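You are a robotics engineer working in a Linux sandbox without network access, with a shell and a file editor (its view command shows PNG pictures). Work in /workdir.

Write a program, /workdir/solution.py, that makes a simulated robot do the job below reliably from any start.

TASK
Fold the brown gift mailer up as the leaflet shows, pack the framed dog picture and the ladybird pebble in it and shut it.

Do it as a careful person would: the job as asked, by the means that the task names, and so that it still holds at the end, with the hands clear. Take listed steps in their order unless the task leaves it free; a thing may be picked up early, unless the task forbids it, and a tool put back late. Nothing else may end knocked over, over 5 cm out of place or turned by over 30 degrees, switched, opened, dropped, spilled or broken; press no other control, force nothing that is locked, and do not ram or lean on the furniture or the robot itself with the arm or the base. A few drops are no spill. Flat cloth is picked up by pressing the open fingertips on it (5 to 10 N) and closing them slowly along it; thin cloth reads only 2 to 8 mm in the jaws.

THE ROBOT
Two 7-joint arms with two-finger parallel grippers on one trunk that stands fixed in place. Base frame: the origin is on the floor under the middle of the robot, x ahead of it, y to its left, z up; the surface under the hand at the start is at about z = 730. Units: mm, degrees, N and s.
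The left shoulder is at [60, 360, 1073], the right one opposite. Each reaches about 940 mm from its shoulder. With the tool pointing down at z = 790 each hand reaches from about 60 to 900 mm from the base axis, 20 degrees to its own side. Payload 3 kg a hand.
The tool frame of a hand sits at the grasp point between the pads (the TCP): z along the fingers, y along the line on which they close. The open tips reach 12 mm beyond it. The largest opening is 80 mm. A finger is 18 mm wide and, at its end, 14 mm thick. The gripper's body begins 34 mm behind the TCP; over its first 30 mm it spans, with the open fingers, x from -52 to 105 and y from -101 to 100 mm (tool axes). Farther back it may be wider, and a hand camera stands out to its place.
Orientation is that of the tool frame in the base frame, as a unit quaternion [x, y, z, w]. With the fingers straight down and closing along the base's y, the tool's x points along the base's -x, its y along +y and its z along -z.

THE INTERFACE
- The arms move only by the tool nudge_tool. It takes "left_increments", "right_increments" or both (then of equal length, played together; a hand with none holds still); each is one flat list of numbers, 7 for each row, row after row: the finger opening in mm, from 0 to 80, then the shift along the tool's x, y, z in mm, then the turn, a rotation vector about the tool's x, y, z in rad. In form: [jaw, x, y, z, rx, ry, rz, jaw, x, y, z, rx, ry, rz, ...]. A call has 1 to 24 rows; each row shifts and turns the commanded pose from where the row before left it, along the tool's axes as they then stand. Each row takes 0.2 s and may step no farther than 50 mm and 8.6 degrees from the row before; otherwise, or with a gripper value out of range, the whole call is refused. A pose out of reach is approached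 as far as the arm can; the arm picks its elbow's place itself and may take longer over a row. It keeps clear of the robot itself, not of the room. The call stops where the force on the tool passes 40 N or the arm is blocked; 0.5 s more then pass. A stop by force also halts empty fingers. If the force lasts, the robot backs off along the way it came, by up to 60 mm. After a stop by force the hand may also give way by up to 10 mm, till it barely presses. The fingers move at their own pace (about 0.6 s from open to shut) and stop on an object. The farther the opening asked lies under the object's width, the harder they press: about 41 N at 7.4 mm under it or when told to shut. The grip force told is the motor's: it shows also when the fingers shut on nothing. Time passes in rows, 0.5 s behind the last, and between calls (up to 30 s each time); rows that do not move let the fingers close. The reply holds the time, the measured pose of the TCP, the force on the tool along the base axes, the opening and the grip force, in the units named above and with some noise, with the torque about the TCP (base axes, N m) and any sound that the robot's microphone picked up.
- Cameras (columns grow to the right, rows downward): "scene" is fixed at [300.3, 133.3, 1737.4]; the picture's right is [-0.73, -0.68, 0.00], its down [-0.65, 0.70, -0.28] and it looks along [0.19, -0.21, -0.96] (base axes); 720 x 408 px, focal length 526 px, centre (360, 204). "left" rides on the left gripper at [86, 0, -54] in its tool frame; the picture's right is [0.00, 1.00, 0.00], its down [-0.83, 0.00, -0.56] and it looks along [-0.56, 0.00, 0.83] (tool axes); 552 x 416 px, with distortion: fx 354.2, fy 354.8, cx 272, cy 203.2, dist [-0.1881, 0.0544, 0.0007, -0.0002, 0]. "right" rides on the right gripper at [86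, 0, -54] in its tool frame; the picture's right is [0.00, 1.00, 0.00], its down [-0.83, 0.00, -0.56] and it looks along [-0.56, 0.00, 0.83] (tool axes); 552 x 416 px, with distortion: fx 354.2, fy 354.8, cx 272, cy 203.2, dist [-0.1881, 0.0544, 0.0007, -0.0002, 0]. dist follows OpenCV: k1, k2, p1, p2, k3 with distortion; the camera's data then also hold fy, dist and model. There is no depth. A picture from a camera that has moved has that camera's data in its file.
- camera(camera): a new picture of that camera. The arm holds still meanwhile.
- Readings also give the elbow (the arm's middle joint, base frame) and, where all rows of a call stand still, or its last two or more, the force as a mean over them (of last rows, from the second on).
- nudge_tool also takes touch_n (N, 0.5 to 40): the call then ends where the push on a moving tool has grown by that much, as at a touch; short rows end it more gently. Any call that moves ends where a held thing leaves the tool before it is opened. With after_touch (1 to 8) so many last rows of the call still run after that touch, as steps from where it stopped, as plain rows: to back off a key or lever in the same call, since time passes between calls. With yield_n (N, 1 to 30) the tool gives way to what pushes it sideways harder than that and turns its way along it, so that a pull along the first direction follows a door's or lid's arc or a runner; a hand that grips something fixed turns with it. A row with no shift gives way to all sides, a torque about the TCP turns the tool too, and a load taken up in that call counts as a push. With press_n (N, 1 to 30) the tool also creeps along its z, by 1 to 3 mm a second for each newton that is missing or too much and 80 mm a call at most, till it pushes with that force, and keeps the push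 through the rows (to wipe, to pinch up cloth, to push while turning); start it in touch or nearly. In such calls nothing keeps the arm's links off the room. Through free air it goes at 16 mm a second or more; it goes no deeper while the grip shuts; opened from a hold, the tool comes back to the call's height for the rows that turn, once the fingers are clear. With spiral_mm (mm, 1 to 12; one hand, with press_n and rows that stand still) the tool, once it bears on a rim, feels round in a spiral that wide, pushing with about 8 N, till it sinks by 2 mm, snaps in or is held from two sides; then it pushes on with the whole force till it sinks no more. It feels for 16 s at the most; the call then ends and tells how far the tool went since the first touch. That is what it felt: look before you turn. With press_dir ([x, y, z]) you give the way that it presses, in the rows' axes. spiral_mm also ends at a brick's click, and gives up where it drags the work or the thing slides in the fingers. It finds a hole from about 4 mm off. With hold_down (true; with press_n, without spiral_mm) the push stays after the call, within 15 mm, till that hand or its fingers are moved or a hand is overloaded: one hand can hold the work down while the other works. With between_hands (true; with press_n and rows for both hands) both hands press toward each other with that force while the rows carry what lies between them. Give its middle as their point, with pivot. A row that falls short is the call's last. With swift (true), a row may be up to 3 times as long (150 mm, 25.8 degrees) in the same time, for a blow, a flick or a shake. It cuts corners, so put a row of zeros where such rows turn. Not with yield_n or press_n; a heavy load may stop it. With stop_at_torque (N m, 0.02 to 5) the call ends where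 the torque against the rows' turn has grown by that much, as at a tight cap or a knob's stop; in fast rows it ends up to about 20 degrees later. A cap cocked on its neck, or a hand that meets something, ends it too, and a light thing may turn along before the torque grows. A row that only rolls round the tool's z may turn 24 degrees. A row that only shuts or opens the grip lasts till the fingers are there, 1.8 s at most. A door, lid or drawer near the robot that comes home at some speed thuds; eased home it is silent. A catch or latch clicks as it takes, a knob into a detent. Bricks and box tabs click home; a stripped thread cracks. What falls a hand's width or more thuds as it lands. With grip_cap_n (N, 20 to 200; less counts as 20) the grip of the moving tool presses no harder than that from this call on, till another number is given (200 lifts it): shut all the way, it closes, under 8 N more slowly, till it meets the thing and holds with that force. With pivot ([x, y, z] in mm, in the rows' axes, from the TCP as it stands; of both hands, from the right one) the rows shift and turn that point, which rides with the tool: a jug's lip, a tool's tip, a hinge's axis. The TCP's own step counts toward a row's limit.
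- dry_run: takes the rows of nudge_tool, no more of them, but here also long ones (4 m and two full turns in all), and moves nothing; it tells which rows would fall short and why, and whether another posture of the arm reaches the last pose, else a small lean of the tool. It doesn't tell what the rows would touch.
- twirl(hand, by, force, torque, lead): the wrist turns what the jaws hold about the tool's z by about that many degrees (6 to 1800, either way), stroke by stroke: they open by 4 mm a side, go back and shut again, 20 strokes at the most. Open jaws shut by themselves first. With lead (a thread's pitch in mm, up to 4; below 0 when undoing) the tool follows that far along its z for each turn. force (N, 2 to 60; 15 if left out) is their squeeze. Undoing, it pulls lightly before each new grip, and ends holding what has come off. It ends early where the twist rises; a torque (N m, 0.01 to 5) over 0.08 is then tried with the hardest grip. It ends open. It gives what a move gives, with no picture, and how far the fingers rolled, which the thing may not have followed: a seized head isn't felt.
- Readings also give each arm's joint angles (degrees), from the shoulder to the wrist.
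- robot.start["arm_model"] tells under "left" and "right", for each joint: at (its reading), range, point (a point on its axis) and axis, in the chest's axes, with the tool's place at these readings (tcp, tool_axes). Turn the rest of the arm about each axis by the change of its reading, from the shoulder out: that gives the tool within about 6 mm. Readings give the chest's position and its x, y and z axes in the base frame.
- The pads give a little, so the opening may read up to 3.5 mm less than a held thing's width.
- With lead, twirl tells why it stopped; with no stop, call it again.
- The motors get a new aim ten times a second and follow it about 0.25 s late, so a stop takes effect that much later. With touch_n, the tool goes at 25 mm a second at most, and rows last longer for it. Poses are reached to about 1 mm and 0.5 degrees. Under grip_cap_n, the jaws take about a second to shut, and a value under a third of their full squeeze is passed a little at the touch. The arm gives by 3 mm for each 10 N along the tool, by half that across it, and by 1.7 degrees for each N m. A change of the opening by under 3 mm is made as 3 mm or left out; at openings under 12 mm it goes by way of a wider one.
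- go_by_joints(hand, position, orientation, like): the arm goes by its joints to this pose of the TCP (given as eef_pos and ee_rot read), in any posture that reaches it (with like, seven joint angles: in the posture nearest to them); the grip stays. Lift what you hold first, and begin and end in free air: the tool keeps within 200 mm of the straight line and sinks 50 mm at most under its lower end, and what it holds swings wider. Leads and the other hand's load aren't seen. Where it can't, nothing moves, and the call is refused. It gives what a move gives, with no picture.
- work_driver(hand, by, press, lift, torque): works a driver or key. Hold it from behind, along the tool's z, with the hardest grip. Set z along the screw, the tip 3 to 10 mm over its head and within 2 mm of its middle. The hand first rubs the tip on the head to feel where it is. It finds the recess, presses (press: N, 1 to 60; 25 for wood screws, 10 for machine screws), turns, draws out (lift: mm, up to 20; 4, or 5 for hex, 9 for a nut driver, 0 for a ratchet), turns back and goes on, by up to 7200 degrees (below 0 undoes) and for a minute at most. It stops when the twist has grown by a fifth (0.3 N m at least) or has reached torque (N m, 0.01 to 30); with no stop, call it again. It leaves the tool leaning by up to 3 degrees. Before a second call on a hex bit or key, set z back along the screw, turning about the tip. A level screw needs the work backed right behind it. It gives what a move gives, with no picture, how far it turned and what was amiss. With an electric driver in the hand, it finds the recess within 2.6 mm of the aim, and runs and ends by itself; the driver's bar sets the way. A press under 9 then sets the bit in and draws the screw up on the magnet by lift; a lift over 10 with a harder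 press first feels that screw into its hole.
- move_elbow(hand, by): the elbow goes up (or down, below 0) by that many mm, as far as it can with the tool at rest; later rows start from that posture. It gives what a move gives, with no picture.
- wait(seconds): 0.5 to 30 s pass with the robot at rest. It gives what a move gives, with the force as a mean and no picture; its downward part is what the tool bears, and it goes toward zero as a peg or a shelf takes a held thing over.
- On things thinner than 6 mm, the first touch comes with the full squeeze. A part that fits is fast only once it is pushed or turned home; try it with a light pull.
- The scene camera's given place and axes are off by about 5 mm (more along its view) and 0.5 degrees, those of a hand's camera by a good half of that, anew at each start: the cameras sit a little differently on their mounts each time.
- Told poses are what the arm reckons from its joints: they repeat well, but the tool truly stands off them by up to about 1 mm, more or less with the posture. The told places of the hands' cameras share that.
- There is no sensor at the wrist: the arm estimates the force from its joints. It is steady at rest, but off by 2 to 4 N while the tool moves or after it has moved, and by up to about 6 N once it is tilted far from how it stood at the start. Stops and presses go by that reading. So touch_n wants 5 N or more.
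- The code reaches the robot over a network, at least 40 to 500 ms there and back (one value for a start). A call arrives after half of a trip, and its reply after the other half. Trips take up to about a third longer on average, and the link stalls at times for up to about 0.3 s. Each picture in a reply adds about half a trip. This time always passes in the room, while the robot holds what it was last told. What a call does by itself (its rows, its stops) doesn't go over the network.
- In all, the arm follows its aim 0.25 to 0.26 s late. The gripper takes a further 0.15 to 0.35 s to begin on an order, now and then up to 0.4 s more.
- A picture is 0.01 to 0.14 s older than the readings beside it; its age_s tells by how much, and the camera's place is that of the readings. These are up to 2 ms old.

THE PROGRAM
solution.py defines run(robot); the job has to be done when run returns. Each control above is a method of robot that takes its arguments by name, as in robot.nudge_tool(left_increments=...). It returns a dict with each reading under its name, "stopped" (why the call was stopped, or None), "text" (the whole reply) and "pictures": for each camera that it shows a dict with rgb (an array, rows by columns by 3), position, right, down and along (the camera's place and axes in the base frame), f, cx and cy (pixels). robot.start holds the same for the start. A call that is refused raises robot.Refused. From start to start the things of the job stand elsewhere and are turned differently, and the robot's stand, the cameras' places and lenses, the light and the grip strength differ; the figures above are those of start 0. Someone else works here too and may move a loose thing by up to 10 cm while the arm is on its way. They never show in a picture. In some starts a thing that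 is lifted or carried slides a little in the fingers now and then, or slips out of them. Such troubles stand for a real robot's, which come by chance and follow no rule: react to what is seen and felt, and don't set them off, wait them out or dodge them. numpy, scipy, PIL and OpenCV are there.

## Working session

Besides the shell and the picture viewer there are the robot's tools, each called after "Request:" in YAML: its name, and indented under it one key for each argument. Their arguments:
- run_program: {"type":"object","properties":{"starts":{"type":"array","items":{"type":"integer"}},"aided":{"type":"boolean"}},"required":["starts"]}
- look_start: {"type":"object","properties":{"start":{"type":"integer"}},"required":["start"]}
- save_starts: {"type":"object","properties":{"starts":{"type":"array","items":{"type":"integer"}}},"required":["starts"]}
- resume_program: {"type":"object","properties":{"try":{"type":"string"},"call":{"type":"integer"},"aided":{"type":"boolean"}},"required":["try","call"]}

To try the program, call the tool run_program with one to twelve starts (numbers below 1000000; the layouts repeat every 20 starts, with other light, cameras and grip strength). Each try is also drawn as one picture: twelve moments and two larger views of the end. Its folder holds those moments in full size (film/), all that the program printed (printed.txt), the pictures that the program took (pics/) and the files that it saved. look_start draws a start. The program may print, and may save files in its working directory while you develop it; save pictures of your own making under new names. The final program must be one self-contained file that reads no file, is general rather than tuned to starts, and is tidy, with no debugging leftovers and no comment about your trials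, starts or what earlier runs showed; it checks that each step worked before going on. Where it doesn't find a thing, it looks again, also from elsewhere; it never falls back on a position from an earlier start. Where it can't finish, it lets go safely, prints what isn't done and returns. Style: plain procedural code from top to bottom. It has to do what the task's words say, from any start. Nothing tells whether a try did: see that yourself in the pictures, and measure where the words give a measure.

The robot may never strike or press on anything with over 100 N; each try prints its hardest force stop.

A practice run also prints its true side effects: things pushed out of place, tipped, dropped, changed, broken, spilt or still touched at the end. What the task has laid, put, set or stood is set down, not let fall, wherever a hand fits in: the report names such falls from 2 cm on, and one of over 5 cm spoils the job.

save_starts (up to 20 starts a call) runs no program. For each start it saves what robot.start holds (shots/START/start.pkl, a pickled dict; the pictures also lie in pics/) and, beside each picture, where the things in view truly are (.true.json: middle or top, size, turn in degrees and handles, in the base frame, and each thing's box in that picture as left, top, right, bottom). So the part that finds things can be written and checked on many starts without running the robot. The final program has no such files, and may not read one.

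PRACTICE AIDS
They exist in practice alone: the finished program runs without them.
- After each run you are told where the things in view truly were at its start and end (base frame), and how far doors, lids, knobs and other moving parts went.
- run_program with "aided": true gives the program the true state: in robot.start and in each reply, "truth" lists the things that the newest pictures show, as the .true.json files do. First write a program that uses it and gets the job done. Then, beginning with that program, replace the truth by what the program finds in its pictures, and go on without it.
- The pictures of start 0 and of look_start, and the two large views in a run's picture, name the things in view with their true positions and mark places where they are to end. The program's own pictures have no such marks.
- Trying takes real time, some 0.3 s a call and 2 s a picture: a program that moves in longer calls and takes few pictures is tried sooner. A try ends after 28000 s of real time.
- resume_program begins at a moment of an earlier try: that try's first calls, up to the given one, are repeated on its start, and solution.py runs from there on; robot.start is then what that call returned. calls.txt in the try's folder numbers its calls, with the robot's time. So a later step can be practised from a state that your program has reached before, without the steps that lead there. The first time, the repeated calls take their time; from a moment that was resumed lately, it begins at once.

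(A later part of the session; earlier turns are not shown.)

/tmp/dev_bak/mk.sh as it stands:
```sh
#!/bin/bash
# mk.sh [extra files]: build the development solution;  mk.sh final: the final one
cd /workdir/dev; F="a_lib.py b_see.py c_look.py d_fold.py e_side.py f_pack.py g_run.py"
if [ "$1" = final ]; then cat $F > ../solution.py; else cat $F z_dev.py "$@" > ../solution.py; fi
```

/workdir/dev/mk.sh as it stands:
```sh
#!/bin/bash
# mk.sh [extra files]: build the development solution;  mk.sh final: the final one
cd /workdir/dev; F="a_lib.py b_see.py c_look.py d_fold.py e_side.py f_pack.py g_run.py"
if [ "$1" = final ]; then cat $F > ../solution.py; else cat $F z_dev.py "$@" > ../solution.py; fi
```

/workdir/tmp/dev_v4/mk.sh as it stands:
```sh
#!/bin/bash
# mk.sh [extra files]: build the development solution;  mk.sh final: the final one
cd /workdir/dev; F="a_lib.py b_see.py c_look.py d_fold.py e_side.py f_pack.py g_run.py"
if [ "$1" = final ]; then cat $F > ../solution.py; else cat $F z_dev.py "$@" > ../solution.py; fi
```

Request:
run_program:
  starts: [203,205,207,214,210,215]
  aided: true

```text
start 203: the program ran to its end; ended at 96 s after 54 calls; force stops 0; side effects: none; picture: runs/077_start203/film.png
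truly, at the start (base frame, mm): brown gift mailer middle [472.0, 77.0, 731.0], turned -75.0 degrees; framed dog picture middle [546.0, -309.0, 738.0], turned -174.0 degrees; brown gift mailer inside top [476.0, 78.0, 733.0], turned -75.0 degrees; ladybird pebble middle [553.0, 293.0, 740.0], turned -107.0 degrees; brown gift mailer right inner wall middle [518.0, -95.0, 731.0], turned to -0.0 degrees (shut 90.0, open 0.0); brown gift mailer left lid wing middle [603.0, 209.0, 731.0], turned to 0.0 degrees (shut 90.0, open 0.0); brown gift mailer right wall top middle [509.0, -64.0, 731.0], turned to -0.0 degrees (shut 90.0, open 0.0); brown gift mailer left back ear middle [522.0, 197.0, 731.0], turned to 0.0 degrees (shut 90.0, open 0.0); yellow painted t-shirt middle [746.0, 410.0, 762.0], its own corners (two of the hem, then the upper outer ends) [[667.0, 405.0, 731.0], [739.0, 414.0, 731.0], [795.0, 311.0, 731.0], [691.0, 486.0, 731.0]], the middle of its top edge [830.0, 387.0, 735.0], 20% lying open; teal painting smock middle [749.0, -317.0, 754.0], its own corners (two of the hem, then the upper outer ends) [[762.0, -221.0, 735.0], [837.0, -403.0, 733.0], [774.0, -360.0, 738.0], [694.0, -322.0, 733.0]], the middle of its top edge [815.0, -293.0, 731.0], 20% lying open; brown gift mailer right outer wall middle [501.0, -32.0, 731.0], turned to -0.0 degrees (shut 90.0, open 0.0); brown gift mailer right back ear middle [575.0, -1.0, 731.0], turned to 0.0 degrees (shut 90.0, open 0.0); brown gift mailer lid middle [627.0, 119.0, 731.0], turned to -0.0 degrees (shut 90.0, open 0.0); brown gift mailer tuck flap middle [700.0, 138.0, 731.0], turned to -0.0 degrees (shut 90.0, open 0.0); brown gift mailer left inner wall middle [426.0, 249.0, 731.0], turned to -0.0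 degrees (shut 90.0, open 0.0); brown gift mailer left wall top middle [434.0, 218.0, 731.0], turned to -0.0 degrees (shut 90.0, open 0.0)
truly, at the end (base frame, mm): brown gift mailer middle [475.0, 78.0, 732.0], turned -74.0 degrees; framed dog picture middle [473.0, -395.0, 738.0], turned 180.0 degrees; brown gift mailer inside top [479.0, 79.0, 733.0], turned -74.0 degrees; ladybird pebble middle [475.0, 395.0, 740.0], turned -2.0 degrees; brown gift mailer left inner wall middle [426.0, 249.0, 732.0], turned to -0.0 degrees (shut 90.0, open 0.0); brown gift mailer left front ear middle [391.0, 160.0, 759.0], turned to 0.0 degrees (shut 90.0, open 0.0); brown gift mailer right front ear middle [447.0, -37.0, 759.0], turned to 0.0 degrees (shut 90.0, open 0.0); brown gift mailer left wall top middle [435.0, 218.0, 732.0], turned to 0.0 degrees (shut 90.0, open 0.0); brown gift mailer left back ear middle [523.0, 198.0, 732.0], turned to 0.0 degrees (shut 90.0, open 0.0); brown gift mailer left outer wall middle [444.0, 187.0, 732.0], turned to -0.0 degrees (shut 90.0, open 0.0); brown gift mailer right inner wall middle [524.0, -93.0, 732.0], turned to -0.0 degrees (shut 90.0, open 0.0); brown gift mailer right wall top middle [515.0, -62.0, 732.0], turned to -0.0 degrees (shut 90.0, open 0.0); brown gift mailer left lid wing middle [603.0, 212.0, 732.0], turned to 0.0 degrees (shut 90.0, open 0.0); brown gift mailer right outer wall middle [506.0, -31.0, 732.0], turned to 0.0 degrees (shut 90.0, open 0.0); brown gift mailer front wall middle [419.0, 62.0, 760.0], turned to 76.0 degrees (shut 90.0, open 0.0); brown gift mailer back wall middle [553.0, 100.0, 732.0], turned to 0.0 degrees (shut 90.0, open 0.0)
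truly, parts that move: brown gift mailer right inner wall turns from 90 (shut) to 0 (open) degrees: -0 at the start, -0 to -0 on the way, -0 at the end; brown gift mailer left lid wing turns from 90 (shut) to 0 (open) degrees: 0 at the start, 0 to 0 on the way, 0 at the end; brown gift mailer right wall top turns from 90 (shut) to 0 (open) degrees: -0 at the start, -0 to -0 on the way, -0 at the end; brown gift mailer left back ear turns from 90 (shut) to 0 (open) degrees: 0 at the start, 0 to 0 on the way, 0 at the end; brown gift mailer right outer wall turns from 90 (shut) to 0 (open) degrees: -0 at the start, -0 to -0 on the way, 0 at the end; brown gift mailer right back ear turns from 90 (shut) to 0 (open) degrees: 0 at the start, 0 to 0 on the way, 0 at the end; brown gift mailer lid turns from 90 (shut) to 0 (open) degrees: -0 at the start, -0 to -0 on the way, -0 at the end; brown gift mailer tuck flap turns from 90 (shut) to 0 (open) degrees: -0 at the start, -0 to -0 on the way, -0 at the end
END t 95.6

start 205: the program ran to its end; ended at 113 s after 53 calls; force stops 0; side effects: none; picture: runs/077_start205/film.png
truly, at the start (base frame, mm): brown gift mailer middle [438.0, 61.0, 731.0], turned -102.0 degrees; framed dog picture middle [524.0, -303.0, 738.0], turned -18.0 degrees; brown gift mailer inside top [442.0, 60.0, 733.0], turned -102.0 degrees; ladybird pebble middle [514.0, 339.0, 740.0], turned -74.0 degrees; brown gift mailer left inner wall middle [475.0, 235.0, 731.0], turned to -0.0 degrees (shut 90.0, open 0.0); brown gift mailer left wall top middle [469.0, 204.0, 731.0], turned to -0.0 degrees (shut 90.0, open 0.0); brown gift mailer left outer wall middle [462.0, 171.0, 731.0], turned to -0.0 degrees (shut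 90.0, open 0.0); brown gift mailer left back ear middle [537.0, 144.0, 731.0], turned to 0.0 degrees (shut 90.0, open 0.0); brown gift mailer left front ear middle [382.0, 178.0, 731.0], turned to -0.0 degrees (shut 90.0, open 0.0); brown gift mailer right lid wing middle [576.0, -64.0, 731.0], turned to 0.0 degrees (shut 90.0, open 0.0); teal painting smock middle [699.0, -317.0, 754.0], its own corners (two of the hem, then the upper outer ends) [[712.0, -221.0, 735.0], [787.0, -403.0, 733.0], [723.0, -360.0, 738.0], [644.0, -323.0, 733.0]], the middle of its top edge [765.0, -293.0, 731.0], 20% lying open; brown gift mailer left lid wing middle [615.0, 119.0, 731.0], turned to 0.0 degrees (shut 90.0, open 0.0); yellow painted t-shirt middle [696.0, 409.0, 762.0], its own corners (two of the hem, then the upper outer ends) [[617.0, 405.0, 731.0], [689.0, 413.0, 731.0], [745.0, 311.0, 731.0], [641.0, 486.0, 731.0]], the middle of its top edge [780.0, 387.0, 735.0], 20% lying open; brown gift mailer right back ear middle [495.0, -56.0, 731.0], turned to 0.0 degrees (shut 90.0, open 0.0); brown gift mailer tuck flap middle [669.0, 12.0, 731.0], turned to -0.0 degrees (shut 90.0, open 0.0); brown gift mailer back wall middle [518.0, 44.0, 731.0], turned to -0.0 degrees (shut 90.0, open 0.0)
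truly, at the end (base frame, mm): brown gift mailer middle [442.0, 60.0, 732.0], turned -101.0 degrees; framed dog picture middle [422.0, -396.0, 738.0], turned 1.0 degrees; brown gift mailer inside top [446.0, 59.0, 733.0], turned -101.0 degrees; ladybird pebble middle [422.0, 395.0, 740.0], turned -1.0 degrees; brown gift mailer left front ear middle [404.0, 171.0, 759.0], turned to 0.0 degrees (shut 90.0, open 0.0); brown gift mailer left inner wall middle [476.0, 234.0, 732.0], turned to -0.0 degrees (shut 90.0, open 0.0); brown gift mailer right inner wall middle [409.0, -115.0, 732.0], turned to -0.0 degrees (shut 90.0, open 0.0); brown gift mailer left wall top middle [470.0, 203.0, 732.0], turned to -0.0 degrees (shut 90.0, open 0.0); brown gift mailer right wall top middle [415.0, -83.0, 732.0], turned to -0.0 degrees (shut 90.0, open 0.0); brown gift mailer right front ear middle [366.0, -30.0, 759.0], turned to 0.0 degrees (shut 90.0, open 0.0); brown gift mailer left outer wall middle [464.0, 171.0, 732.0], turned to 0.0 degrees (shut 90.0, open 0.0); brown gift mailer right outer wall middle [421.0, -51.0, 732.0], turned to 0.0 degrees (shut 90.0, open 0.0); brown gift mailer right back ear middle [501.0, -56.0, 732.0], turned to 0.0 degrees (shut 90.0, open 0.0); brown gift mailer left back ear middle [540.0, 145.0, 732.0], turned to 0.1 degrees (shut 90.0, open 0.0); brown gift mailer front wall middle [385.0, 71.0, 760.0], turned to 75.9 degrees (shut 90.0, open 0.0); brown gift mailer right lid wing middle [582.0, -62.0, 732.0], turned to 0.0 degrees (shut 90.0, open 0.0)
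truly, parts that move: brown gift mailer left inner wall turns from 90 (shut) to 0 (open) degrees: -0 at the start, -0 to -0 on the way, -0 at the end; brown gift mailer left wall top turns from 90 (shut) to 0 (open) degrees: -0 at the start, -0 to -0 on the way, -0 at the end; brown gift mailer left outer wall turns from 90 (shut) to 0 (open) degrees: -0 at the start, -0 to -0 on the way, 0 at the end; brown gift mailer left back ear turns from 90 (shut) to 0 (open) degrees: 0 at the start, 0 to 0.1 on the way, 0.1 at the end; brown gift mailer left front ear turns from 90 (shut) to 0 (open) degrees: -0 at the start, -0 to -0 on the way, 0 at the end; brown gift mailer right lid wing turns from 90 (shut) to 0 (open) degrees: 0 at the start, 0 to 0 on the way, 0 at the end; brown gift mailer left lid wing turns from 90 (shut) to 0 (open) degrees: 0 at the start, 0 to 0 on the way, 0 at the end; brown gift mailer right back ear turns from 90 (shut) to 0 (open) degrees: 0 at the start, 0 to 0 on the way, 0 at the end
END t 110.8

start 207: the program ran to its end; ended at 97 s after 53 calls; force stops 0; side effects: none; picture: runs/077_start207/film.png
truly, at the start (base frame, mm): brown gift mailer middle [434.0, 53.0, 731.0], turned -102.0 degrees; framed dog picture middle [537.0, -298.0, 738.0], turned 140.0 degrees; brown gift mailer inside top [438.0, 53.0, 733.0], turned -102.0 degrees; ladybird pebble middle [581.0, 294.0, 740.0], turned -101.0 degrees; brown gift mailer right inner wall middle [398.0, -121.0, 731.0], turned to -0.0 degrees (shut 90.0, open 0.0); brown gift mailer right back ear middle [491.0, -63.0, 731.0], turned to 0.0 degrees (shut 90.0, open 0.0); brown gift mailer left back ear middle [533.0, 138.0, 731.0], turned to 0.0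 degrees (shut 90.0, open 0.0); brown gift mailer left inner wall middle [470.0, 228.0, 731.0], turned to -0.0 degrees (shut 90.0, open 0.0); brown gift mailer right wall top middle [405.0, -89.0, 731.0], turned to -0.0 degrees (shut 90.0, open 0.0); brown gift mailer right lid wing middle [573.0, -71.0, 731.0], turned to 0.0 degrees (shut 90.0, open 0.0); brown gift mailer left wall top middle [464.0, 196.0, 731.0], turned to -0.0 degrees (shut 90.0, open 0.0); brown gift mailer left outer wall middle [457.0, 164.0, 731.0], turned to -0.0 degrees (shut 90.0, open 0.0); brown gift mailer left lid wing middle [610.0, 112.0, 731.0], turned to 0.0 degrees (shut 90.0, open 0.0); brown gift mailer right outer wall middle [411.0, -57.0, 731.0], turned to -0.0 degrees (shut 90.0, open 0.0); brown gift mailer back wall middle [514.0, 37.0, 731.0], turned to -0.0 degrees (shut 90.0, open 0.0); brown gift mailer left front ear middle [377.0, 170.0, 731.0], turned to -0.0 degrees (shut 90.0, open 0.0)
truly, at the end (base frame, mm): brown gift mailer middle [439.0, 52.0, 732.0], turned -100.0 degrees; framed dog picture middle [473.0, -396.0, 738.0], turned 180.0 degrees; brown gift mailer inside top [443.0, 52.0, 733.0], turned -100.0 degrees; ladybird pebble middle [474.0, 395.0, 740.0], turned -1.0 degrees; brown gift mailer left front ear middle [399.0, 164.0, 758.0], turned to 0.0 degrees (shut 90.0, open 0.0); brown gift mailer right inner wall middle [407.0, -123.0, 732.0], turned to -0.0 degrees (shut 90.0, open 0.0); brown gift mailer left inner wall middle [470.0, 227.0, 732.0], turned to -0.0 degrees (shut 90.0, open 0.0); brown gift mailer right wall top middle [413.0, -91.0, 732.0], turned to -0.0 degrees (shut 90.0, open 0.0); brown gift mailer left wall top middle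 [465.0, 196.0, 732.0], turned to -0.0 degrees (shut 90.0, open 0.0); brown gift mailer right front ear middle [362.0, -38.0, 758.0], turned to 0.0 degrees (shut 90.0, open 0.0); brown gift mailer left outer wall middle [459.0, 164.0, 732.0], turned to 0.1 degrees (shut 90.0, open 0.0); brown gift mailer right outer wall middle [419.0, -59.0, 732.0], turned to 0.0 degrees (shut 90.0, open 0.0); brown gift mailer right back ear middle [499.0, -63.0, 732.0], turned to 0.0 degrees (shut 90.0, open 0.0); brown gift mailer left back ear middle [535.0, 139.0, 732.0], turned to 0.0 degrees (shut 90.0, open 0.0); brown gift mailer right lid wing middle [580.0, -68.0, 732.0], turned to 0.0 degrees (shut 90.0, open 0.0); brown gift mailer front wall middle [380.0, 63.0, 760.0], turned to 73.9 degrees (shut 90.0, open 0.0)
truly, parts that move: brown gift mailer right inner wall turns from 90 (shut) to 0 (open) degrees: -0 at the start, -0 to -0 on the way, -0 at the end; brown gift mailer right back ear turns from 90 (shut) to 0 (open) degrees: 0 at the start, 0 to 0 on the way, 0 at the end; brown gift mailer left back ear turns from 90 (shut) to 0 (open) degrees: 0 at the start, 0 to 0 on the way, 0 at the end; brown gift mailer left inner wall turns from 90 (shut) to 0 (open) degrees: -0 at the start, -0 to -0 on the way, -0 at the end; brown gift mailer right wall top turns from 90 (shut) to 0 (open) degrees: -0 at the start, -0 to -0 on the way, -0 at the end; brown gift mailer right lid wing turns from 90 (shut) to 0 (open) degrees: 0 at the start, 0 to 0 on the way, 0 at the end; brown gift mailer left wall top turns from 90 (shut) to 0 (open) degrees: -0 at the start, -0 to -0 on the way, -0 at the end; brown gift mailer left outer wall turns from 90 (shut) to 0 (open) degrees: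 -0 at the start, -0 to 0.1 on the way, 0.1 at the end
END t 96.3

start 214: the program ran to its end; ended at 96 s after 54 calls; force stops 0; side effects: none; picture: runs/077_start214/film.png
truly, at the start (base frame, mm): brown gift mailer middle [595.0, 4.0, 731.0], turned -120.0 degrees; framed dog picture middle [660.0, -269.0, 738.0], turned 35.0 degrees; brown gift mailer inside top [598.0, 2.0, 733.0], turned -120.0 degrees; ladybird pebble middle [685.0, 271.0, 740.0], turned -73.0 degrees; brown gift mailer right inner wall middle [506.0, -150.0, 731.0], turned to -0.0 degrees (shut 90.0, open 0.0); brown gift mailer right wall top middle [522.0, -123.0, 731.0], turned to -0.0 degrees (shut 90.0, open 0.0); brown gift mailer left front ear middle [577.0, 132.0, 731.0], turned to -0.0 degrees (shut 90.0, open 0.0); brown gift mailer right outer wall middle [539.0, -94.0, 731.0], turned to -0.0 degrees (shut 90.0, open 0.0); brown gift mailer right back ear middle [613.0, -125.0, 731.0], turned to 0.0 degrees (shut 90.0, open 0.0); brown gift mailer front wall middle [525.0, 44.0, 731.0], turned to 0.0 degrees (shut 90.0, open 0.0); brown gift mailer right front ear middle [475.0, -45.0, 731.0], turned to -0.0 degrees (shut 90.0, open 0.0); brown gift mailer left outer wall middle [651.0, 102.0, 731.0], turned to -0.0 degrees (shut 90.0, open 0.0); brown gift mailer left wall top middle [667.0, 130.0, 731.0], turned to -0.0 degrees (shut 90.0, open 0.0); brown gift mailer left inner wall middle [683.0, 158.0, 731.0], turned to -0.0 degrees (shut 90.0, open 0.0); brown gift mailer right lid wing middle [688.0, -157.0, 731.0], turned to 0.0 degrees (shut 90.0, open 0.0); brown gift mailer back wall middle [665.0, -37.0, 731.0], turned to -0.0 degrees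 (shut 90.0, open 0.0)
truly, at the end (base frame, mm): brown gift mailer middle [598.0, 2.0, 732.0], turned -121.0 degrees; framed dog picture middle [570.0, -395.0, 738.0], turned 0.0 degrees; brown gift mailer inside top [602.0, 0.0, 733.0], turned -121.0 degrees; ladybird pebble middle [572.0, 395.0, 740.0], turned -1.0 degrees; brown gift mailer left front ear middle [600.0, 120.0, 759.0], turned to 0.0 degrees (shut 90.0, open 0.0); brown gift mailer right inner wall middle [506.0, -150.0, 732.0], turned to -0.0 degrees (shut 90.0, open 0.0); brown gift mailer right wall top middle [523.0, -123.0, 732.0], turned to -0.0 degrees (shut 90.0, open 0.0); brown gift mailer right front ear middle [495.0, -55.0, 759.0], turned to 0.0 degrees (shut 90.0, open 0.0); brown gift mailer right back ear middle [613.0, -127.0, 732.0], turned to 0.0 degrees (shut 90.0, open 0.0); brown gift mailer right outer wall middle [540.0, -95.0, 732.0], turned to 0.0 degrees (shut 90.0, open 0.0); brown gift mailer front wall middle [547.0, 33.0, 760.0], turned to 74.2 degrees (shut 90.0, open 0.0); brown gift mailer right lid wing middle [687.0, -161.0, 732.0], turned to 0.0 degrees (shut 90.0, open 0.0); brown gift mailer left inner wall middle [690.0, 154.0, 732.0], turned to -0.0 degrees (shut 90.0, open 0.0); brown gift mailer left wall top middle [673.0, 127.0, 732.0], turned to -0.0 degrees (shut 90.0, open 0.0); brown gift mailer left outer wall middle [656.0, 99.0, 732.0], turned to 0.0 degrees (shut 90.0, open 0.0); brown gift mailer back wall middle [668.0, -40.0, 732.0], turned to 0.0 degrees (shut 90.0, open 0.0)
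truly, parts that move: brown gift mailer right inner wall turns from 90 (shut) to 0 (open) degrees: -0 at the start, -0 to -0 on the way, -0 at the end; brown gift mailer right wall top turns from 90 (shut) to 0 (open) degrees: -0 at the start, -0 to -0 on the way, -0 at the end; brown gift mailer left front ear turns from 90 (shut) to 0 (open) degrees: -0 at the start, -0 to -0 on the way, 0 at the end; brown gift mailer right outer wall turns from 90 (shut) to 0 (open) degrees: -0 at the start, -0 to -0 on the way, 0 at the end; brown gift mailer right back ear turns from 90 (shut) to 0 (open) degrees: 0 at the start, 0 to 0 on the way, 0 at the end; brown gift mailer front wall turns from 90 (shut) to 0 (open) degrees: 0 at the start, 0 to 125.9 on the way, 74.2 at the end; brown gift mailer right front ear turns from 90 (shut) to 0 (open) degrees: -0 at the start, -0 to -0 on the way, 0 at the end; brown gift mailer left outer wall turns from 90 (shut) to 0 (open) degrees: -0 at the start, -0 to -0 on the way, 0 at the end
END t 95.5

start 210: the program ran to its end; ended at 95 s after 54 calls; force stops 0; side effects: none; picture: runs/077_start210/film.png
truly, at the start (base frame, mm): brown gift mailer middle [505.0, 12.0, 731.0], turned -129.0 degrees; framed dog picture middle [591.0, -318.0, 738.0], turned -105.0 degrees; brown gift mailer inside top [508.0, 10.0, 733.0], turned -129.0 degrees; ladybird pebble middle [586.0, 277.0, 740.0], turned -99.0 degrees; brown gift mailer left inner wall middle [616.0, 151.0, 731.0], turned to -0.0 degrees (shut 90.0, open 0.0); brown gift mailer left wall top middle [596.0, 126.0, 731.0], turned to -0.0 degrees (shut 90.0, open 0.0); brown gift mailer left front ear middle [507.0, 142.0, 731.0], turned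 to -0.0 degrees (shut 90.0, open 0.0); brown gift mailer left outer wall middle [576.0, 100.0, 731.0], turned to -0.0 degrees (shut 90.0, open 0.0); yellow painted t-shirt middle [796.0, 359.0, 762.0], its own corners (two of the hem, then the upper outer ends) [[717.0, 355.0, 731.0], [789.0, 363.0, 731.0], [845.0, 261.0, 731.0], [741.0, 436.0, 731.0]], the middle of its top edge [880.0, 337.0, 735.0], 20% lying open; brown gift mailer right lid wing middle [573.0, -161.0, 731.0], turned to 0.0 degrees (shut 90.0, open 0.0); brown gift mailer left back ear middle [631.0, 43.0, 731.0], turned to 0.0 degrees (shut 90.0, open 0.0); brown gift mailer right back ear middle [504.0, -118.0, 731.0], turned to 0.0 degrees (shut 90.0, open 0.0); brown gift mailer front wall middle [442.0, 62.0, 731.0], turned to 0.0 degrees (shut 90.0, open 0.0); brown gift mailer right inner wall middle [395.0, -127.0, 731.0], turned to -0.0 degrees (shut 90.0, open 0.0); brown gift mailer right wall top middle [414.0, -102.0, 731.0], turned to -0.0 degrees (shut 90.0, open 0.0); brown gift mailer lid middle [631.0, -88.0, 731.0], turned to -0.0 degrees (shut 90.0, open 0.0)
truly, at the end (base frame, mm): brown gift mailer middle [509.0, 11.0, 731.0], turned -129.0 degrees; framed dog picture middle [525.0, -394.0, 738.0], turned -180.0 degrees; brown gift mailer inside top [512.0, 8.0, 733.0], turned -129.0 degrees; ladybird pebble middle [526.0, 395.0, 740.0], turned -1.0 degrees; brown gift mailer left front ear middle [529.0, 127.0, 759.0], turned to 0.0 degrees (shut 90.0, open 0.0); brown gift mailer right lid wing middle [573.0, -163.0, 732.0], turned to -0.0 degrees (shut 90.0, open 0.0); brown gift mailer right back ear middle [505.0, -119.0, 732.0], turned to 0.0 degrees (shut 90.0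, open 0.0); brown gift mailer right inner wall middle [396.0, -126.0, 732.0], turned to -0.0 degrees (shut 90.0, open 0.0); brown gift mailer front wall middle [464.0, 48.0, 760.0], turned to 76.7 degrees (shut 90.0, open 0.0); brown gift mailer right wall top middle [416.0, -102.0, 732.0], turned to -0.0 degrees (shut 90.0, open 0.0); brown gift mailer left inner wall middle [622.0, 148.0, 732.0], turned to -0.0 degrees (shut 90.0, open 0.0); brown gift mailer left wall top middle [602.0, 124.0, 732.0], turned to -0.0 degrees (shut 90.0, open 0.0); brown gift mailer right outer wall middle [437.0, -76.0, 732.0], turned to 0.0 degrees (shut 90.0, open 0.0); brown gift mailer left outer wall middle [581.0, 98.0, 732.0], turned to 0.0 degrees (shut 90.0, open 0.0); brown gift mailer right front ear middle [399.0, -31.0, 759.0], turned to 0.0 degrees (shut 90.0, open 0.0); brown gift mailer lid middle [633.0, -91.0, 732.0], turned to -0.0 degrees (shut 90.0, open 0.0)
truly, parts that move: brown gift mailer left inner wall turns from 90 (shut) to 0 (open) degrees: -0 at the start, -0 to -0 on the way, -0 at the end; brown gift mailer left wall top turns from 90 (shut) to 0 (open) degrees: -0 at the start, -0 to -0 on the way, -0 at the end; brown gift mailer left front ear turns from 90 (shut) to 0 (open) degrees: -0 at the start, -0 to -0 on the way, 0 at the end; brown gift mailer left outer wall turns from 90 (shut) to 0 (open) degrees: -0 at the start, -0 to -0 on the way, 0 at the end; brown gift mailer right lid wing turns from 90 (shut) to 0 (open) degrees: 0 at the start, 0 to 0 on the way, -0 at the end; brown gift mailer left back ear turns from 90 (shut) to 0 (open) degrees: 0 at the start, 0 to 0 on the way, 0 at the end; brown gift mailer right back ear turns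 from 90 (shut) to 0 (open) degrees: 0 at the start, 0 to 0 on the way, 0 at the end; brown gift mailer front wall turns from 90 (shut) to 0 (open) degrees: 0 at the start, 0 to 129.8 on the way, 76.7 at the end
END t 94.0

start 215: the program ran to its end; ended at 85 s after 42 calls; force stops 0; side effects: none; picture: runs/077_start215/film.png
truly, at the start (base frame, mm): brown gift mailer middle [445.0, 128.0, 731.0], turned -88.0 degrees; framed dog picture middle [557.0, -169.0, 738.0], turned -133.0 degrees; brown gift mailer inside top [449.0, 128.0, 733.0], turned -88.0 degrees; ladybird pebble middle [576.0, 378.0, 740.0], turned -99.0 degrees; brown gift mailer left inner wall middle [440.0, 306.0, 731.0], turned to -0.0 degrees (shut 90.0, open 0.0); brown gift mailer left wall top middle [441.0, 274.0, 731.0], turned to -0.0 degrees (shut 90.0, open 0.0); brown gift mailer left outer wall middle [442.0, 241.0, 731.0], turned to -0.0 degrees (shut 90.0, open 0.0); brown gift mailer left back ear middle [522.0, 233.0, 731.0], turned to 0.0 degrees (shut 90.0, open 0.0); brown gift mailer left lid wing middle [603.0, 226.0, 731.0], turned to 0.0 degrees (shut 90.0, open 0.0); brown gift mailer left front ear middle [363.0, 228.0, 731.0], turned to -0.0 degrees (shut 90.0, open 0.0); brown gift mailer back wall middle [527.0, 130.0, 731.0], turned to -0.0 degrees (shut 90.0, open 0.0); brown gift mailer lid middle [606.0, 133.0, 731.0], turned to -0.0 degrees (shut 90.0, open 0.0); brown gift mailer front wall middle [365.0, 125.0, 731.0], turned to 0.0 degrees (shut 90.0, open 0.0); teal painting smock middle [749.0, -267.0, 754.0], its own corners (two of the hem, then the upper outer ends) [[762.0, -171.0, 735.0], [837.0, -353.0, 733.0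], [774.0, -310.0, 738.0], [694.0, -272.0, 733.0]], the middle of its top edge [815.0, -243.0, 731.0], 20% lying open; yellow painted t-shirt middle [746.0, 460.0, 762.0], its own corners (two of the hem, then the upper outer ends) [[667.0, 455.0, 731.0], [739.0, 464.0, 731.0], [795.0, 361.0, 731.0], [691.0, 536.0, 731.0]], the middle of its top edge [830.0, 437.0, 735.0], 20% lying open; brown gift mailer tuck flap middle [681.0, 135.0, 731.0], turned to -0.0 degrees (shut 90.0, open 0.0)
truly, at the end (base frame, mm): brown gift mailer middle [448.0, 127.0, 732.0], turned -87.0 degrees; framed dog picture middle [474.0, -395.0, 738.0], turned 180.0 degrees; brown gift mailer inside top [452.0, 128.0, 733.0], turned -87.0 degrees; ladybird pebble middle [576.0, 378.0, 740.0], turned -99.0 degrees; brown gift mailer left front ear middle [385.0, 227.0, 759.0], turned to 0.0 degrees (shut 90.0, open 0.0); brown gift mailer left wall top middle [441.0, 273.0, 732.0], turned to -0.0 degrees (shut 90.0, open 0.0); brown gift mailer left inner wall middle [440.0, 305.0, 732.0], turned to -0.0 degrees (shut 90.0, open 0.0); brown gift mailer left outer wall middle [443.0, 240.0, 732.0], turned to 0.0 degrees (shut 90.0, open 0.0); brown gift mailer left back ear middle [523.0, 233.0, 732.0], turned to 0.1 degrees (shut 90.0, open 0.0); brown gift mailer front wall middle [390.0, 125.0, 760.0], turned to 76.6 degrees (shut 90.0, open 0.0); brown gift mailer right inner wall middle [457.0, -50.0, 732.0], turned to -0.0 degrees (shut 90.0, open 0.0); brown gift mailer right front ear middle [395.0, 22.0, 759.0], turned to 0.0 degrees (shut 90.0, open 0.0); brown gift mailer right wall top middle [455.0, -18.0, 732.0], turned to -0.0 degrees (shut 90.0, open 0.0); brown gift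 mailer left lid wing middle [604.0, 228.0, 732.0], turned to 0.0 degrees (shut 90.0, open 0.0); brown gift mailer back wall middle [529.0, 131.0, 732.0], turned to 0.0 degrees (shut 90.0, open 0.0); brown gift mailer right outer wall middle [454.0, 15.0, 732.0], turned to 0.0 degrees (shut 90.0, open 0.0)
truly, parts that move: brown gift mailer left inner wall turns from 90 (shut) to 0 (open) degrees: -0 at the start, -0 to -0 on the way, -0 at the end; brown gift mailer left wall top turns from 90 (shut) to 0 (open) degrees: -0 at the start, -0 to -0 on the way, -0 at the end; brown gift mailer left outer wall turns from 90 (shut) to 0 (open) degrees: -0 at the start, -0 to 0.1 on the way, 0 at the end; brown gift mailer left back ear turns from 90 (shut) to 0 (open) degrees: 0 at the start, 0 to 0.1 on the way, 0.1 at the end; brown gift mailer left lid wing turns from 90 (shut) to 0 (open) degrees: 0 at the start, 0 to 0 on the way, 0 at the end; brown gift mailer left front ear turns from 90 (shut) to 0 (open) degrees: -0 at the start, -0 to -0 on the way, 0 at the end; brown gift mailer back wall turns from 90 (shut) to 0 (open) degrees: -0 at the start, -0 to -0 on the way, 0 at the end; brown gift mailer lid turns from 90 (shut) to 0 (open) degrees: -0 at the start, -0 to -0 on the way, -0 at the end
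END t 83.6
```

```bash
cd /workdir/dev; for n in 203 205 207 214 210 215; do grep -E 'lift_front|fold_front' ../runs/077_start$n/trace.txt | grep -v cam | sed -E 's/ q\[[^]]*\]//g; s/\|\|.*//' | tail -9 | head -3 | cut -c1-170; done; ./mk.sh final; python3 -c "import ast;ast.parse(open('/workdir/solution.py').read())"; wc /workdir/solution.py
```

```text
#43 t70 nudge fold_front:781>lift_front:763  |r tip[ 49.7 -113.3 34.8] F[ 0 -5 4] o59.2 g0  
#44 t71 nudge fold_front:785  |r tip[ 49.9 -60.7 28.3] F[-1 -2 4] o60.0 g0  
#45 t84 wait fold_front:786>pause:225   
#42 t82 nudge fold_front:781>lift_front:763  |r tip[ 49.9 -114.7 33.5] F[ 0 -4 2] o59.4 g0  
#43 t84 nudge fold_front:785  |r tip[ 49.5 -60.7 28.5] F[-2 -1 5] o59.9 g0  
#44 t97 wait fold_front:786>pause:225   
#42 t69 nudge fold_front:781>lift_front:763  |r tip[ 48.8 -106.9 36.6] F[ 0 -3 2] o59.5 g0  
#43 t71 nudge fold_front:785  |r tip[ 50.3 -61.5 28.1] F[-3 0 4] o60.1 g0  
#44 t84 wait fold_front:786>pause:225   
#43 t69 nudge fold_front:781>lift_front:763  |l tip[ -50.2 -109.2 35. ] F[ 1 -4 4] o59.3 g0  
#44 t71 nudge fold_front:785  |l tip[-49.4 -61.6 29.6] F[ 1 -2 4] o59.8 g0  
#45 t84 wait fold_front:786>pause:225   
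#43 t68 nudge fold_front:781>lift_front:763  |l tip[ -50.3 -112.5 35.2] F[ 1 -5 4] o59.0 g0  
#44 t70 nudge fold_front:785  |l tip[-50. -60.5 28.2] F[-1 -1 3] o59.5 g0  
#45 t82 wait fold_front:786>pause:225   
#31 t56 nudge fold_front:781>lift_front:763  |r tip[ 50. -114.6 34.2] F[ 1 -4 2] o59.3 g0  
#32 t58 nudge fold_front:785  |r tip[ 49.1 -61.6 29. ] F[-3 -3 2] o60.0 g0  
#33 t70 wait fold_front:786>pause:225   
 1379  8429 59538 /workdir/solution.py
```

Request:
run_program:
  starts: [220,222,224,226,228,230,231,233,236,237]

```text
start 220: the program ran to its end; ended at 845 s after 418 calls; force stops 1, the hardest at 40 N; side effects: none; picture: runs/078_start220/film.png
truly, at the start (base frame, mm): brown gift mailer middle [470.0, -55.0, 731.0], turned -109.0 degrees; framed dog picture middle [528.0, -292.0, 738.0], turned -144.0 degrees; brown gift mailer inside top [474.0, -56.0, 733.0], turned -109.0 degrees; ladybird pebble middle [545.0, 339.0, 740.0], turned -91.0 degrees; yellow painted t-shirt middle [746.0, 409.0, 762.0], its own corners (two of the hem, then the upper outer ends) [[667.0, 405.0, 731.0], [739.0, 413.0, 731.0], [795.0, 311.0, 731.0], [691.0, 486.0, 731.0]], the middle of its top edge [830.0, 387.0, 735.0], 20% lying open; brown gift mailer left inner wall middle [528.0, 113.0, 731.0], turned to -0.0 degrees (shut 90.0, open 0.0); brown gift mailer left wall top middle [517.0, 83.0, 731.0], turned to -0.0 degrees (shut 90.0, open 0.0); brown gift mailer right back ear middle [512.0, -178.0, 731.0], turned to 0.0 degrees (shut 90.0, open 0.0); brown gift mailer right lid wing middle [592.0, -196.0, 731.0], turned to 0.0 degrees (shut 90.0, open 0.0); brown gift mailer right wall top middle [423.0, -193.0, 731.0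], turned to -0.0 degrees (shut 90.0, open 0.0); brown gift mailer right outer wall middle [433.0, -162.0, 731.0], turned to -0.0 degrees (shut 90.0, open 0.0); brown gift mailer left outer wall middle [507.0, 52.0, 731.0], turned to -0.0 degrees (shut 90.0, open 0.0); brown gift mailer right inner wall middle [412.0, -223.0, 731.0], turned to -0.0 degrees (shut 90.0, open 0.0); mailer leaflet middle [848.0, 47.0, 863.0], turned -81.0 degrees; brown gift mailer back wall middle [547.0, -81.0, 731.0], turned to -0.0 degrees (shut 90.0, open 0.0); brown gift mailer left back ear middle [578.0, 16.0, 731.0], turned to 0.0 degrees (shut 90.0, open 0.0)
truly, at the end (base frame, mm): brown gift mailer middle [440.0, -3.0, 731.0], turned -93.0 degrees; brown gift mailer right wall top middle [436.0, -83.0, 791.0], turned to 89.0 degrees (shut 90.0, open 0.0); brown gift mailer left wall top middle [444.0, 77.0, 791.0], turned to 88.4 degrees (shut 90.0, open 0.0); brown gift mailer right lid wing middle [438.0, -73.0, 768.0], turned to 94.6 degrees (shut 90.0, open 0.0); brown gift mailer right outer wall middle [436.0, -87.0, 761.0], turned to 89.5 degrees (shut 90.0, open 0.0); brown gift mailer left lid wing middle [444.0, 67.0, 768.0], turned to 93.9 degrees (shut 90.0, open 0.0); brown gift mailer left outer wall middle [444.0, 80.0, 761.0], turned to 89.5 degrees (shut 90.0, open 0.0); brown gift mailer right inner wall middle [436.0, -79.0, 762.0], turned to 90.3 degrees (shut 90.0, open 0.0); brown gift mailer left inner wall middle [444.0, 73.0, 762.0], turned to 90.9 degrees (shut 90.0, open 0.0); brown gift mailer lid middle [441.0, -3.0, 790.0], turned to 90.2 degrees (shut 90.0, open 0.0); brown gift mailer back wall middle [491.0, -6.0, 761.0], turned to 90.8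 degrees (shut 90.0, open 0.0); brown gift mailer tuck flap middle [391.0, -1.0, 763.0], turned to 89.4 degrees (shut 90.0, open 0.0); brown gift mailer front wall middle [388.0, -1.0, 761.0], turned to 89.4 degrees (shut 90.0, open 0.0); teal painting smock middle [749.0, -317.0, 754.0], its own corners (two of the hem, then the upper outer ends) [[762.0, -221.0, 735.0], [837.0, -403.0, 733.0], [773.0, -360.0, 738.0], [694.0, -323.0, 733.0]], the middle of its top edge [815.0, -293.0, 731.0], 20% lying open
truly, parts that move: brown gift mailer left inner wall turns from 90 (shut) to 0 (open) degrees: -0 at the start, -0 to 109.8 on the way, 90.9 at the end; brown gift mailer left wall top turns from 90 (shut) to 0 (open) degrees: -0 at the start, -0 to 98 on the way, 88.4 at the end; brown gift mailer right back ear turns from 90 (shut) to 0 (open) degrees: 0 at the start, -17.9 to 159.6 on the way, 89.4 at the end; brown gift mailer right lid wing turns from 90 (shut) to 0 (open) degrees: 0 at the start, -5.3 to 165.3 on the way, 94.6 at the end; brown gift mailer right wall top turns from 90 (shut) to 0 (open) degrees: -0 at the start, -0.4 to 99.1 on the way, 89 at the end; brown gift mailer right outer wall turns from 90 (shut) to 0 (open) degrees: -0 at the start, -1.8 to 90.4 on the way, 89.5 at the end; brown gift mailer left outer wall turns from 90 (shut) to 0 (open) degrees: -0 at the start, -0 to 90.2 on the way, 89.5 at the end; brown gift mailer right inner wall turns from 90 (shut) to 0 (open) degrees: -0 at the start, -0 to 108.2 on the way, 90.3 at the end
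Could not crease the back wall: stopped in row 4 (right hand): the force on the tool passed its limit at 40 N (the readings are from after the stop); the commanded pose is now the measured one
The mailer is folded, packed and shut.

start 222: the program ran to its end; ended at 871 s after 427 calls; force stops 0; side effects: none; picture: runs/078_start222/film.png
truly, at the start (base frame, mm): brown gift mailer middle [400.0, 138.0, 731.0], turned -90.0 degrees; framed dog picture middle [509.0, -187.0, 738.0], turned 154.0 degrees; brown gift mailer inside top [404.0, 138.0, 733.0], turned -90.0 degrees; ladybird pebble middle [506.0, 359.0, 740.0], turned -99.0 degrees; brown gift mailer right lid wing middle [560.0, 44.0, 731.0], turned to 0.0 degrees (shut 90.0, open 0.0); brown gift mailer right back ear middle [479.0, 35.0, 731.0], turned to 0.0 degrees (shut 90.0, open 0.0); brown gift mailer right inner wall middle [399.0, -39.0, 731.0], turned to -0.0 degrees (shut 90.0, open 0.0); brown gift mailer right wall top middle [399.0, -7.0, 731.0], turned to -0.0 degrees (shut 90.0, open 0.0); brown gift mailer right outer wall middle [399.0, 25.0, 731.0], turned to -0.0 degrees (shut 90.0, open 0.0); teal painting smock middle [699.0, -267.0, 754.0], its own corners (two of the hem, then the upper outer ends) [[712.0, -171.0, 735.0], [787.0, -353.0, 733.0], [723.0, -310.0, 738.0], [644.0, -273.0, 733.0]], the middle of its top edge [765.0, -243.0, 731.0], 20% lying open; brown gift mailer left inner wall middle [402.0, 316.0, 731.0], turned to -0.0 degrees (shut 90.0, open 0.0); brown gift mailer left wall top middle [401.0, 284.0, 731.0], turned to -0.0 degrees (shut 90.0, open 0.0); brown gift mailer lid middle [561.0, 137.0, 731.0], turned to -0.0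 degrees (shut 90.0, open 0.0); brown gift mailer back wall middle [482.0, 138.0, 731.0], turned to -0.0 degrees (shut 90.0, open 0.0); brown gift mailer left outer wall middle [401.0, 251.0, 731.0], turned to -0.0 degrees (shut 90.0, open 0.0); brown gift mailer right front ear middle [320.0, 37.0, 731.0], turned to -0.0 degrees (shut 90.0, open 0.0)
truly, at the end (base frame, mm): brown gift mailer middle [443.0, -2.0, 731.0], turned -90.0 degrees; brown gift mailer left wall top middle [442.0, 78.0, 791.0], turned to 89.3 degrees (shut 90.0, open 0.0); brown gift mailer right wall top middle [443.0, -82.0, 791.0], turned to 89.4 degrees (shut 90.0, open 0.0); brown gift mailer left lid wing middle [443.0, 68.0, 768.0], turned to 94.9 degrees (shut 90.0, open 0.0); brown gift mailer left outer wall middle [442.0, 82.0, 761.0], turned to 89.5 degrees (shut 90.0, open 0.0); brown gift mailer right lid wing middle [443.0, -72.0, 768.0], turned to 94.6 degrees (shut 90.0, open 0.0); brown gift mailer right outer wall middle [443.0, -85.0, 761.0], turned to 89.5 degrees (shut 90.0, open 0.0); brown gift mailer left inner wall middle [442.0, 75.0, 762.0], turned to 90.0 degrees (shut 90.0, open 0.0); brown gift mailer right inner wall middle [443.0, -78.0, 762.0], turned to 89.9 degrees (shut 90.0, open 0.0); brown gift mailer lid middle [443.0, -2.0, 789.0], turned to 90.2 degrees (shut 90.0, open 0.0); brown gift mailer tuck flap middle [394.0, -2.0, 762.0], turned to 89.4 degrees (shut 90.0, open 0.0); brown gift mailer back wall middle [493.0, -2.0, 761.0], turned to 91.0 degrees (shut 90.0, open 0.0); brown gift mailer front wall middle [391.0, -2.0, 761.0], turned to 89.4 degrees (shut 90.0, open 0.0); teal painting smock middle [699.0, -267.0, 754.0], its own corners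 (two of the hem, then the upper outer ends) [[712.0, -171.0, 735.0], [787.0, -353.0, 733.0], [723.0, -310.0, 738.0], [644.0, -273.0, 733.0]], the middle of its top edge [765.0, -243.0, 731.0], 20% lying open
truly, parts that move: brown gift mailer right lid wing turns from 90 (shut) to 0 (open) degrees: 0 at the start, -7 to 163.9 on the way, 94.6 at the end; brown gift mailer right back ear turns from 90 (shut) to 0 (open) degrees: 0 at the start, -15.8 to 161.8 on the way, 89.5 at the end; brown gift mailer right inner wall turns from 90 (shut) to 0 (open) degrees: -0 at the start, -0 to 108.4 on the way, 89.9 at the end; brown gift mailer right wall top turns from 90 (shut) to 0 (open) degrees: -0 at the start, -0.5 to 99.4 on the way, 89.4 at the end; brown gift mailer right outer wall turns from 90 (shut) to 0 (open) degrees: -0 at the start, -2.1 to 90.5 on the way, 89.5 at the end; brown gift mailer left inner wall turns from 90 (shut) to 0 (open) degrees: -0 at the start, -0 to 98.8 on the way, 90 at the end; brown gift mailer left wall top turns from 90 (shut) to 0 (open) degrees: -0 at the start, -0 to 96 on the way, 89.3 at the end; brown gift mailer lid turns from 90 (shut) to 0 (open) degrees: -0 at the start, -0.3 to 90.2 on the way, 90.2 at the end
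Could not raise the back wall: stopped (left hand): the arm was blocked; the commanded pose is now the measured one
Could not raise the back wall: stopped in row 2 (left hand): the arm was blocked; the commanded pose is now the measured one
The mailer is folded, packed and shut.

start 224: the program ran to its end; ended at 908 s after 405 calls; force stops 1, the hardest at 40 N; side effects: none; picture: runs/078_start224/film.png
truly, at the start (base frame, mm): brown gift mailer middle [530.0, 83.0, 731.0], turned -101.0 degrees; framed dog picture middle [569.0, -217.0, 738.0], turned -160.0 degrees; brown gift mailer inside top [534.0, 82.0, 733.0], turned -101.0 degrees; ladybird pebble middle [595.0, 335.0, 740.0], turned -106.0 degrees; brown gift mailer right inner wall middle [495.0, -92.0, 731.0], turned to -0.0 degrees (shut 90.0, open 0.0); brown gift mailer right wall top middle [501.0, -60.0, 731.0], turned to -0.0 degrees (shut 90.0, open 0.0); brown gift mailer left inner wall middle [566.0, 257.0, 731.0], turned to -0.0 degrees (shut 90.0, open 0.0); brown gift mailer right outer wall middle [508.0, -28.0, 731.0], turned to -0.0 degrees (shut 90.0, open 0.0); brown gift mailer left wall top middle [559.0, 226.0, 731.0], turned to -0.0 degrees (shut 90.0, open 0.0); brown gift mailer right back ear middle [588.0, -33.0, 731.0], turned to 0.0 degrees (shut 90.0, open 0.0); brown gift mailer left front ear middle [473.0, 199.0, 731.0], turned to -0.0 degrees (shut 90.0, open 0.0); brown gift mailer left outer wall middle [553.0, 194.0, 731.0], turned to -0.0 degrees (shut 90.0, open 0.0); brown gift mailer right front ear middle [432.0, -2.0, 731.0], turned to -0.0 degrees (shut 90.0, open 0.0); brown gift mailer right lid wing middle [669.0,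 -41.0, 731.0], turned to 0.0 degrees (shut 90.0, open 0.0); brown gift mailer left back ear middle [629.0, 167.0, 731.0], turned to 0.0 degrees (shut 90.0, open 0.0); brown gift mailer front wall middle [451.0, 99.0, 731.0], turned to 0.0 degrees (shut 90.0, open 0.0)
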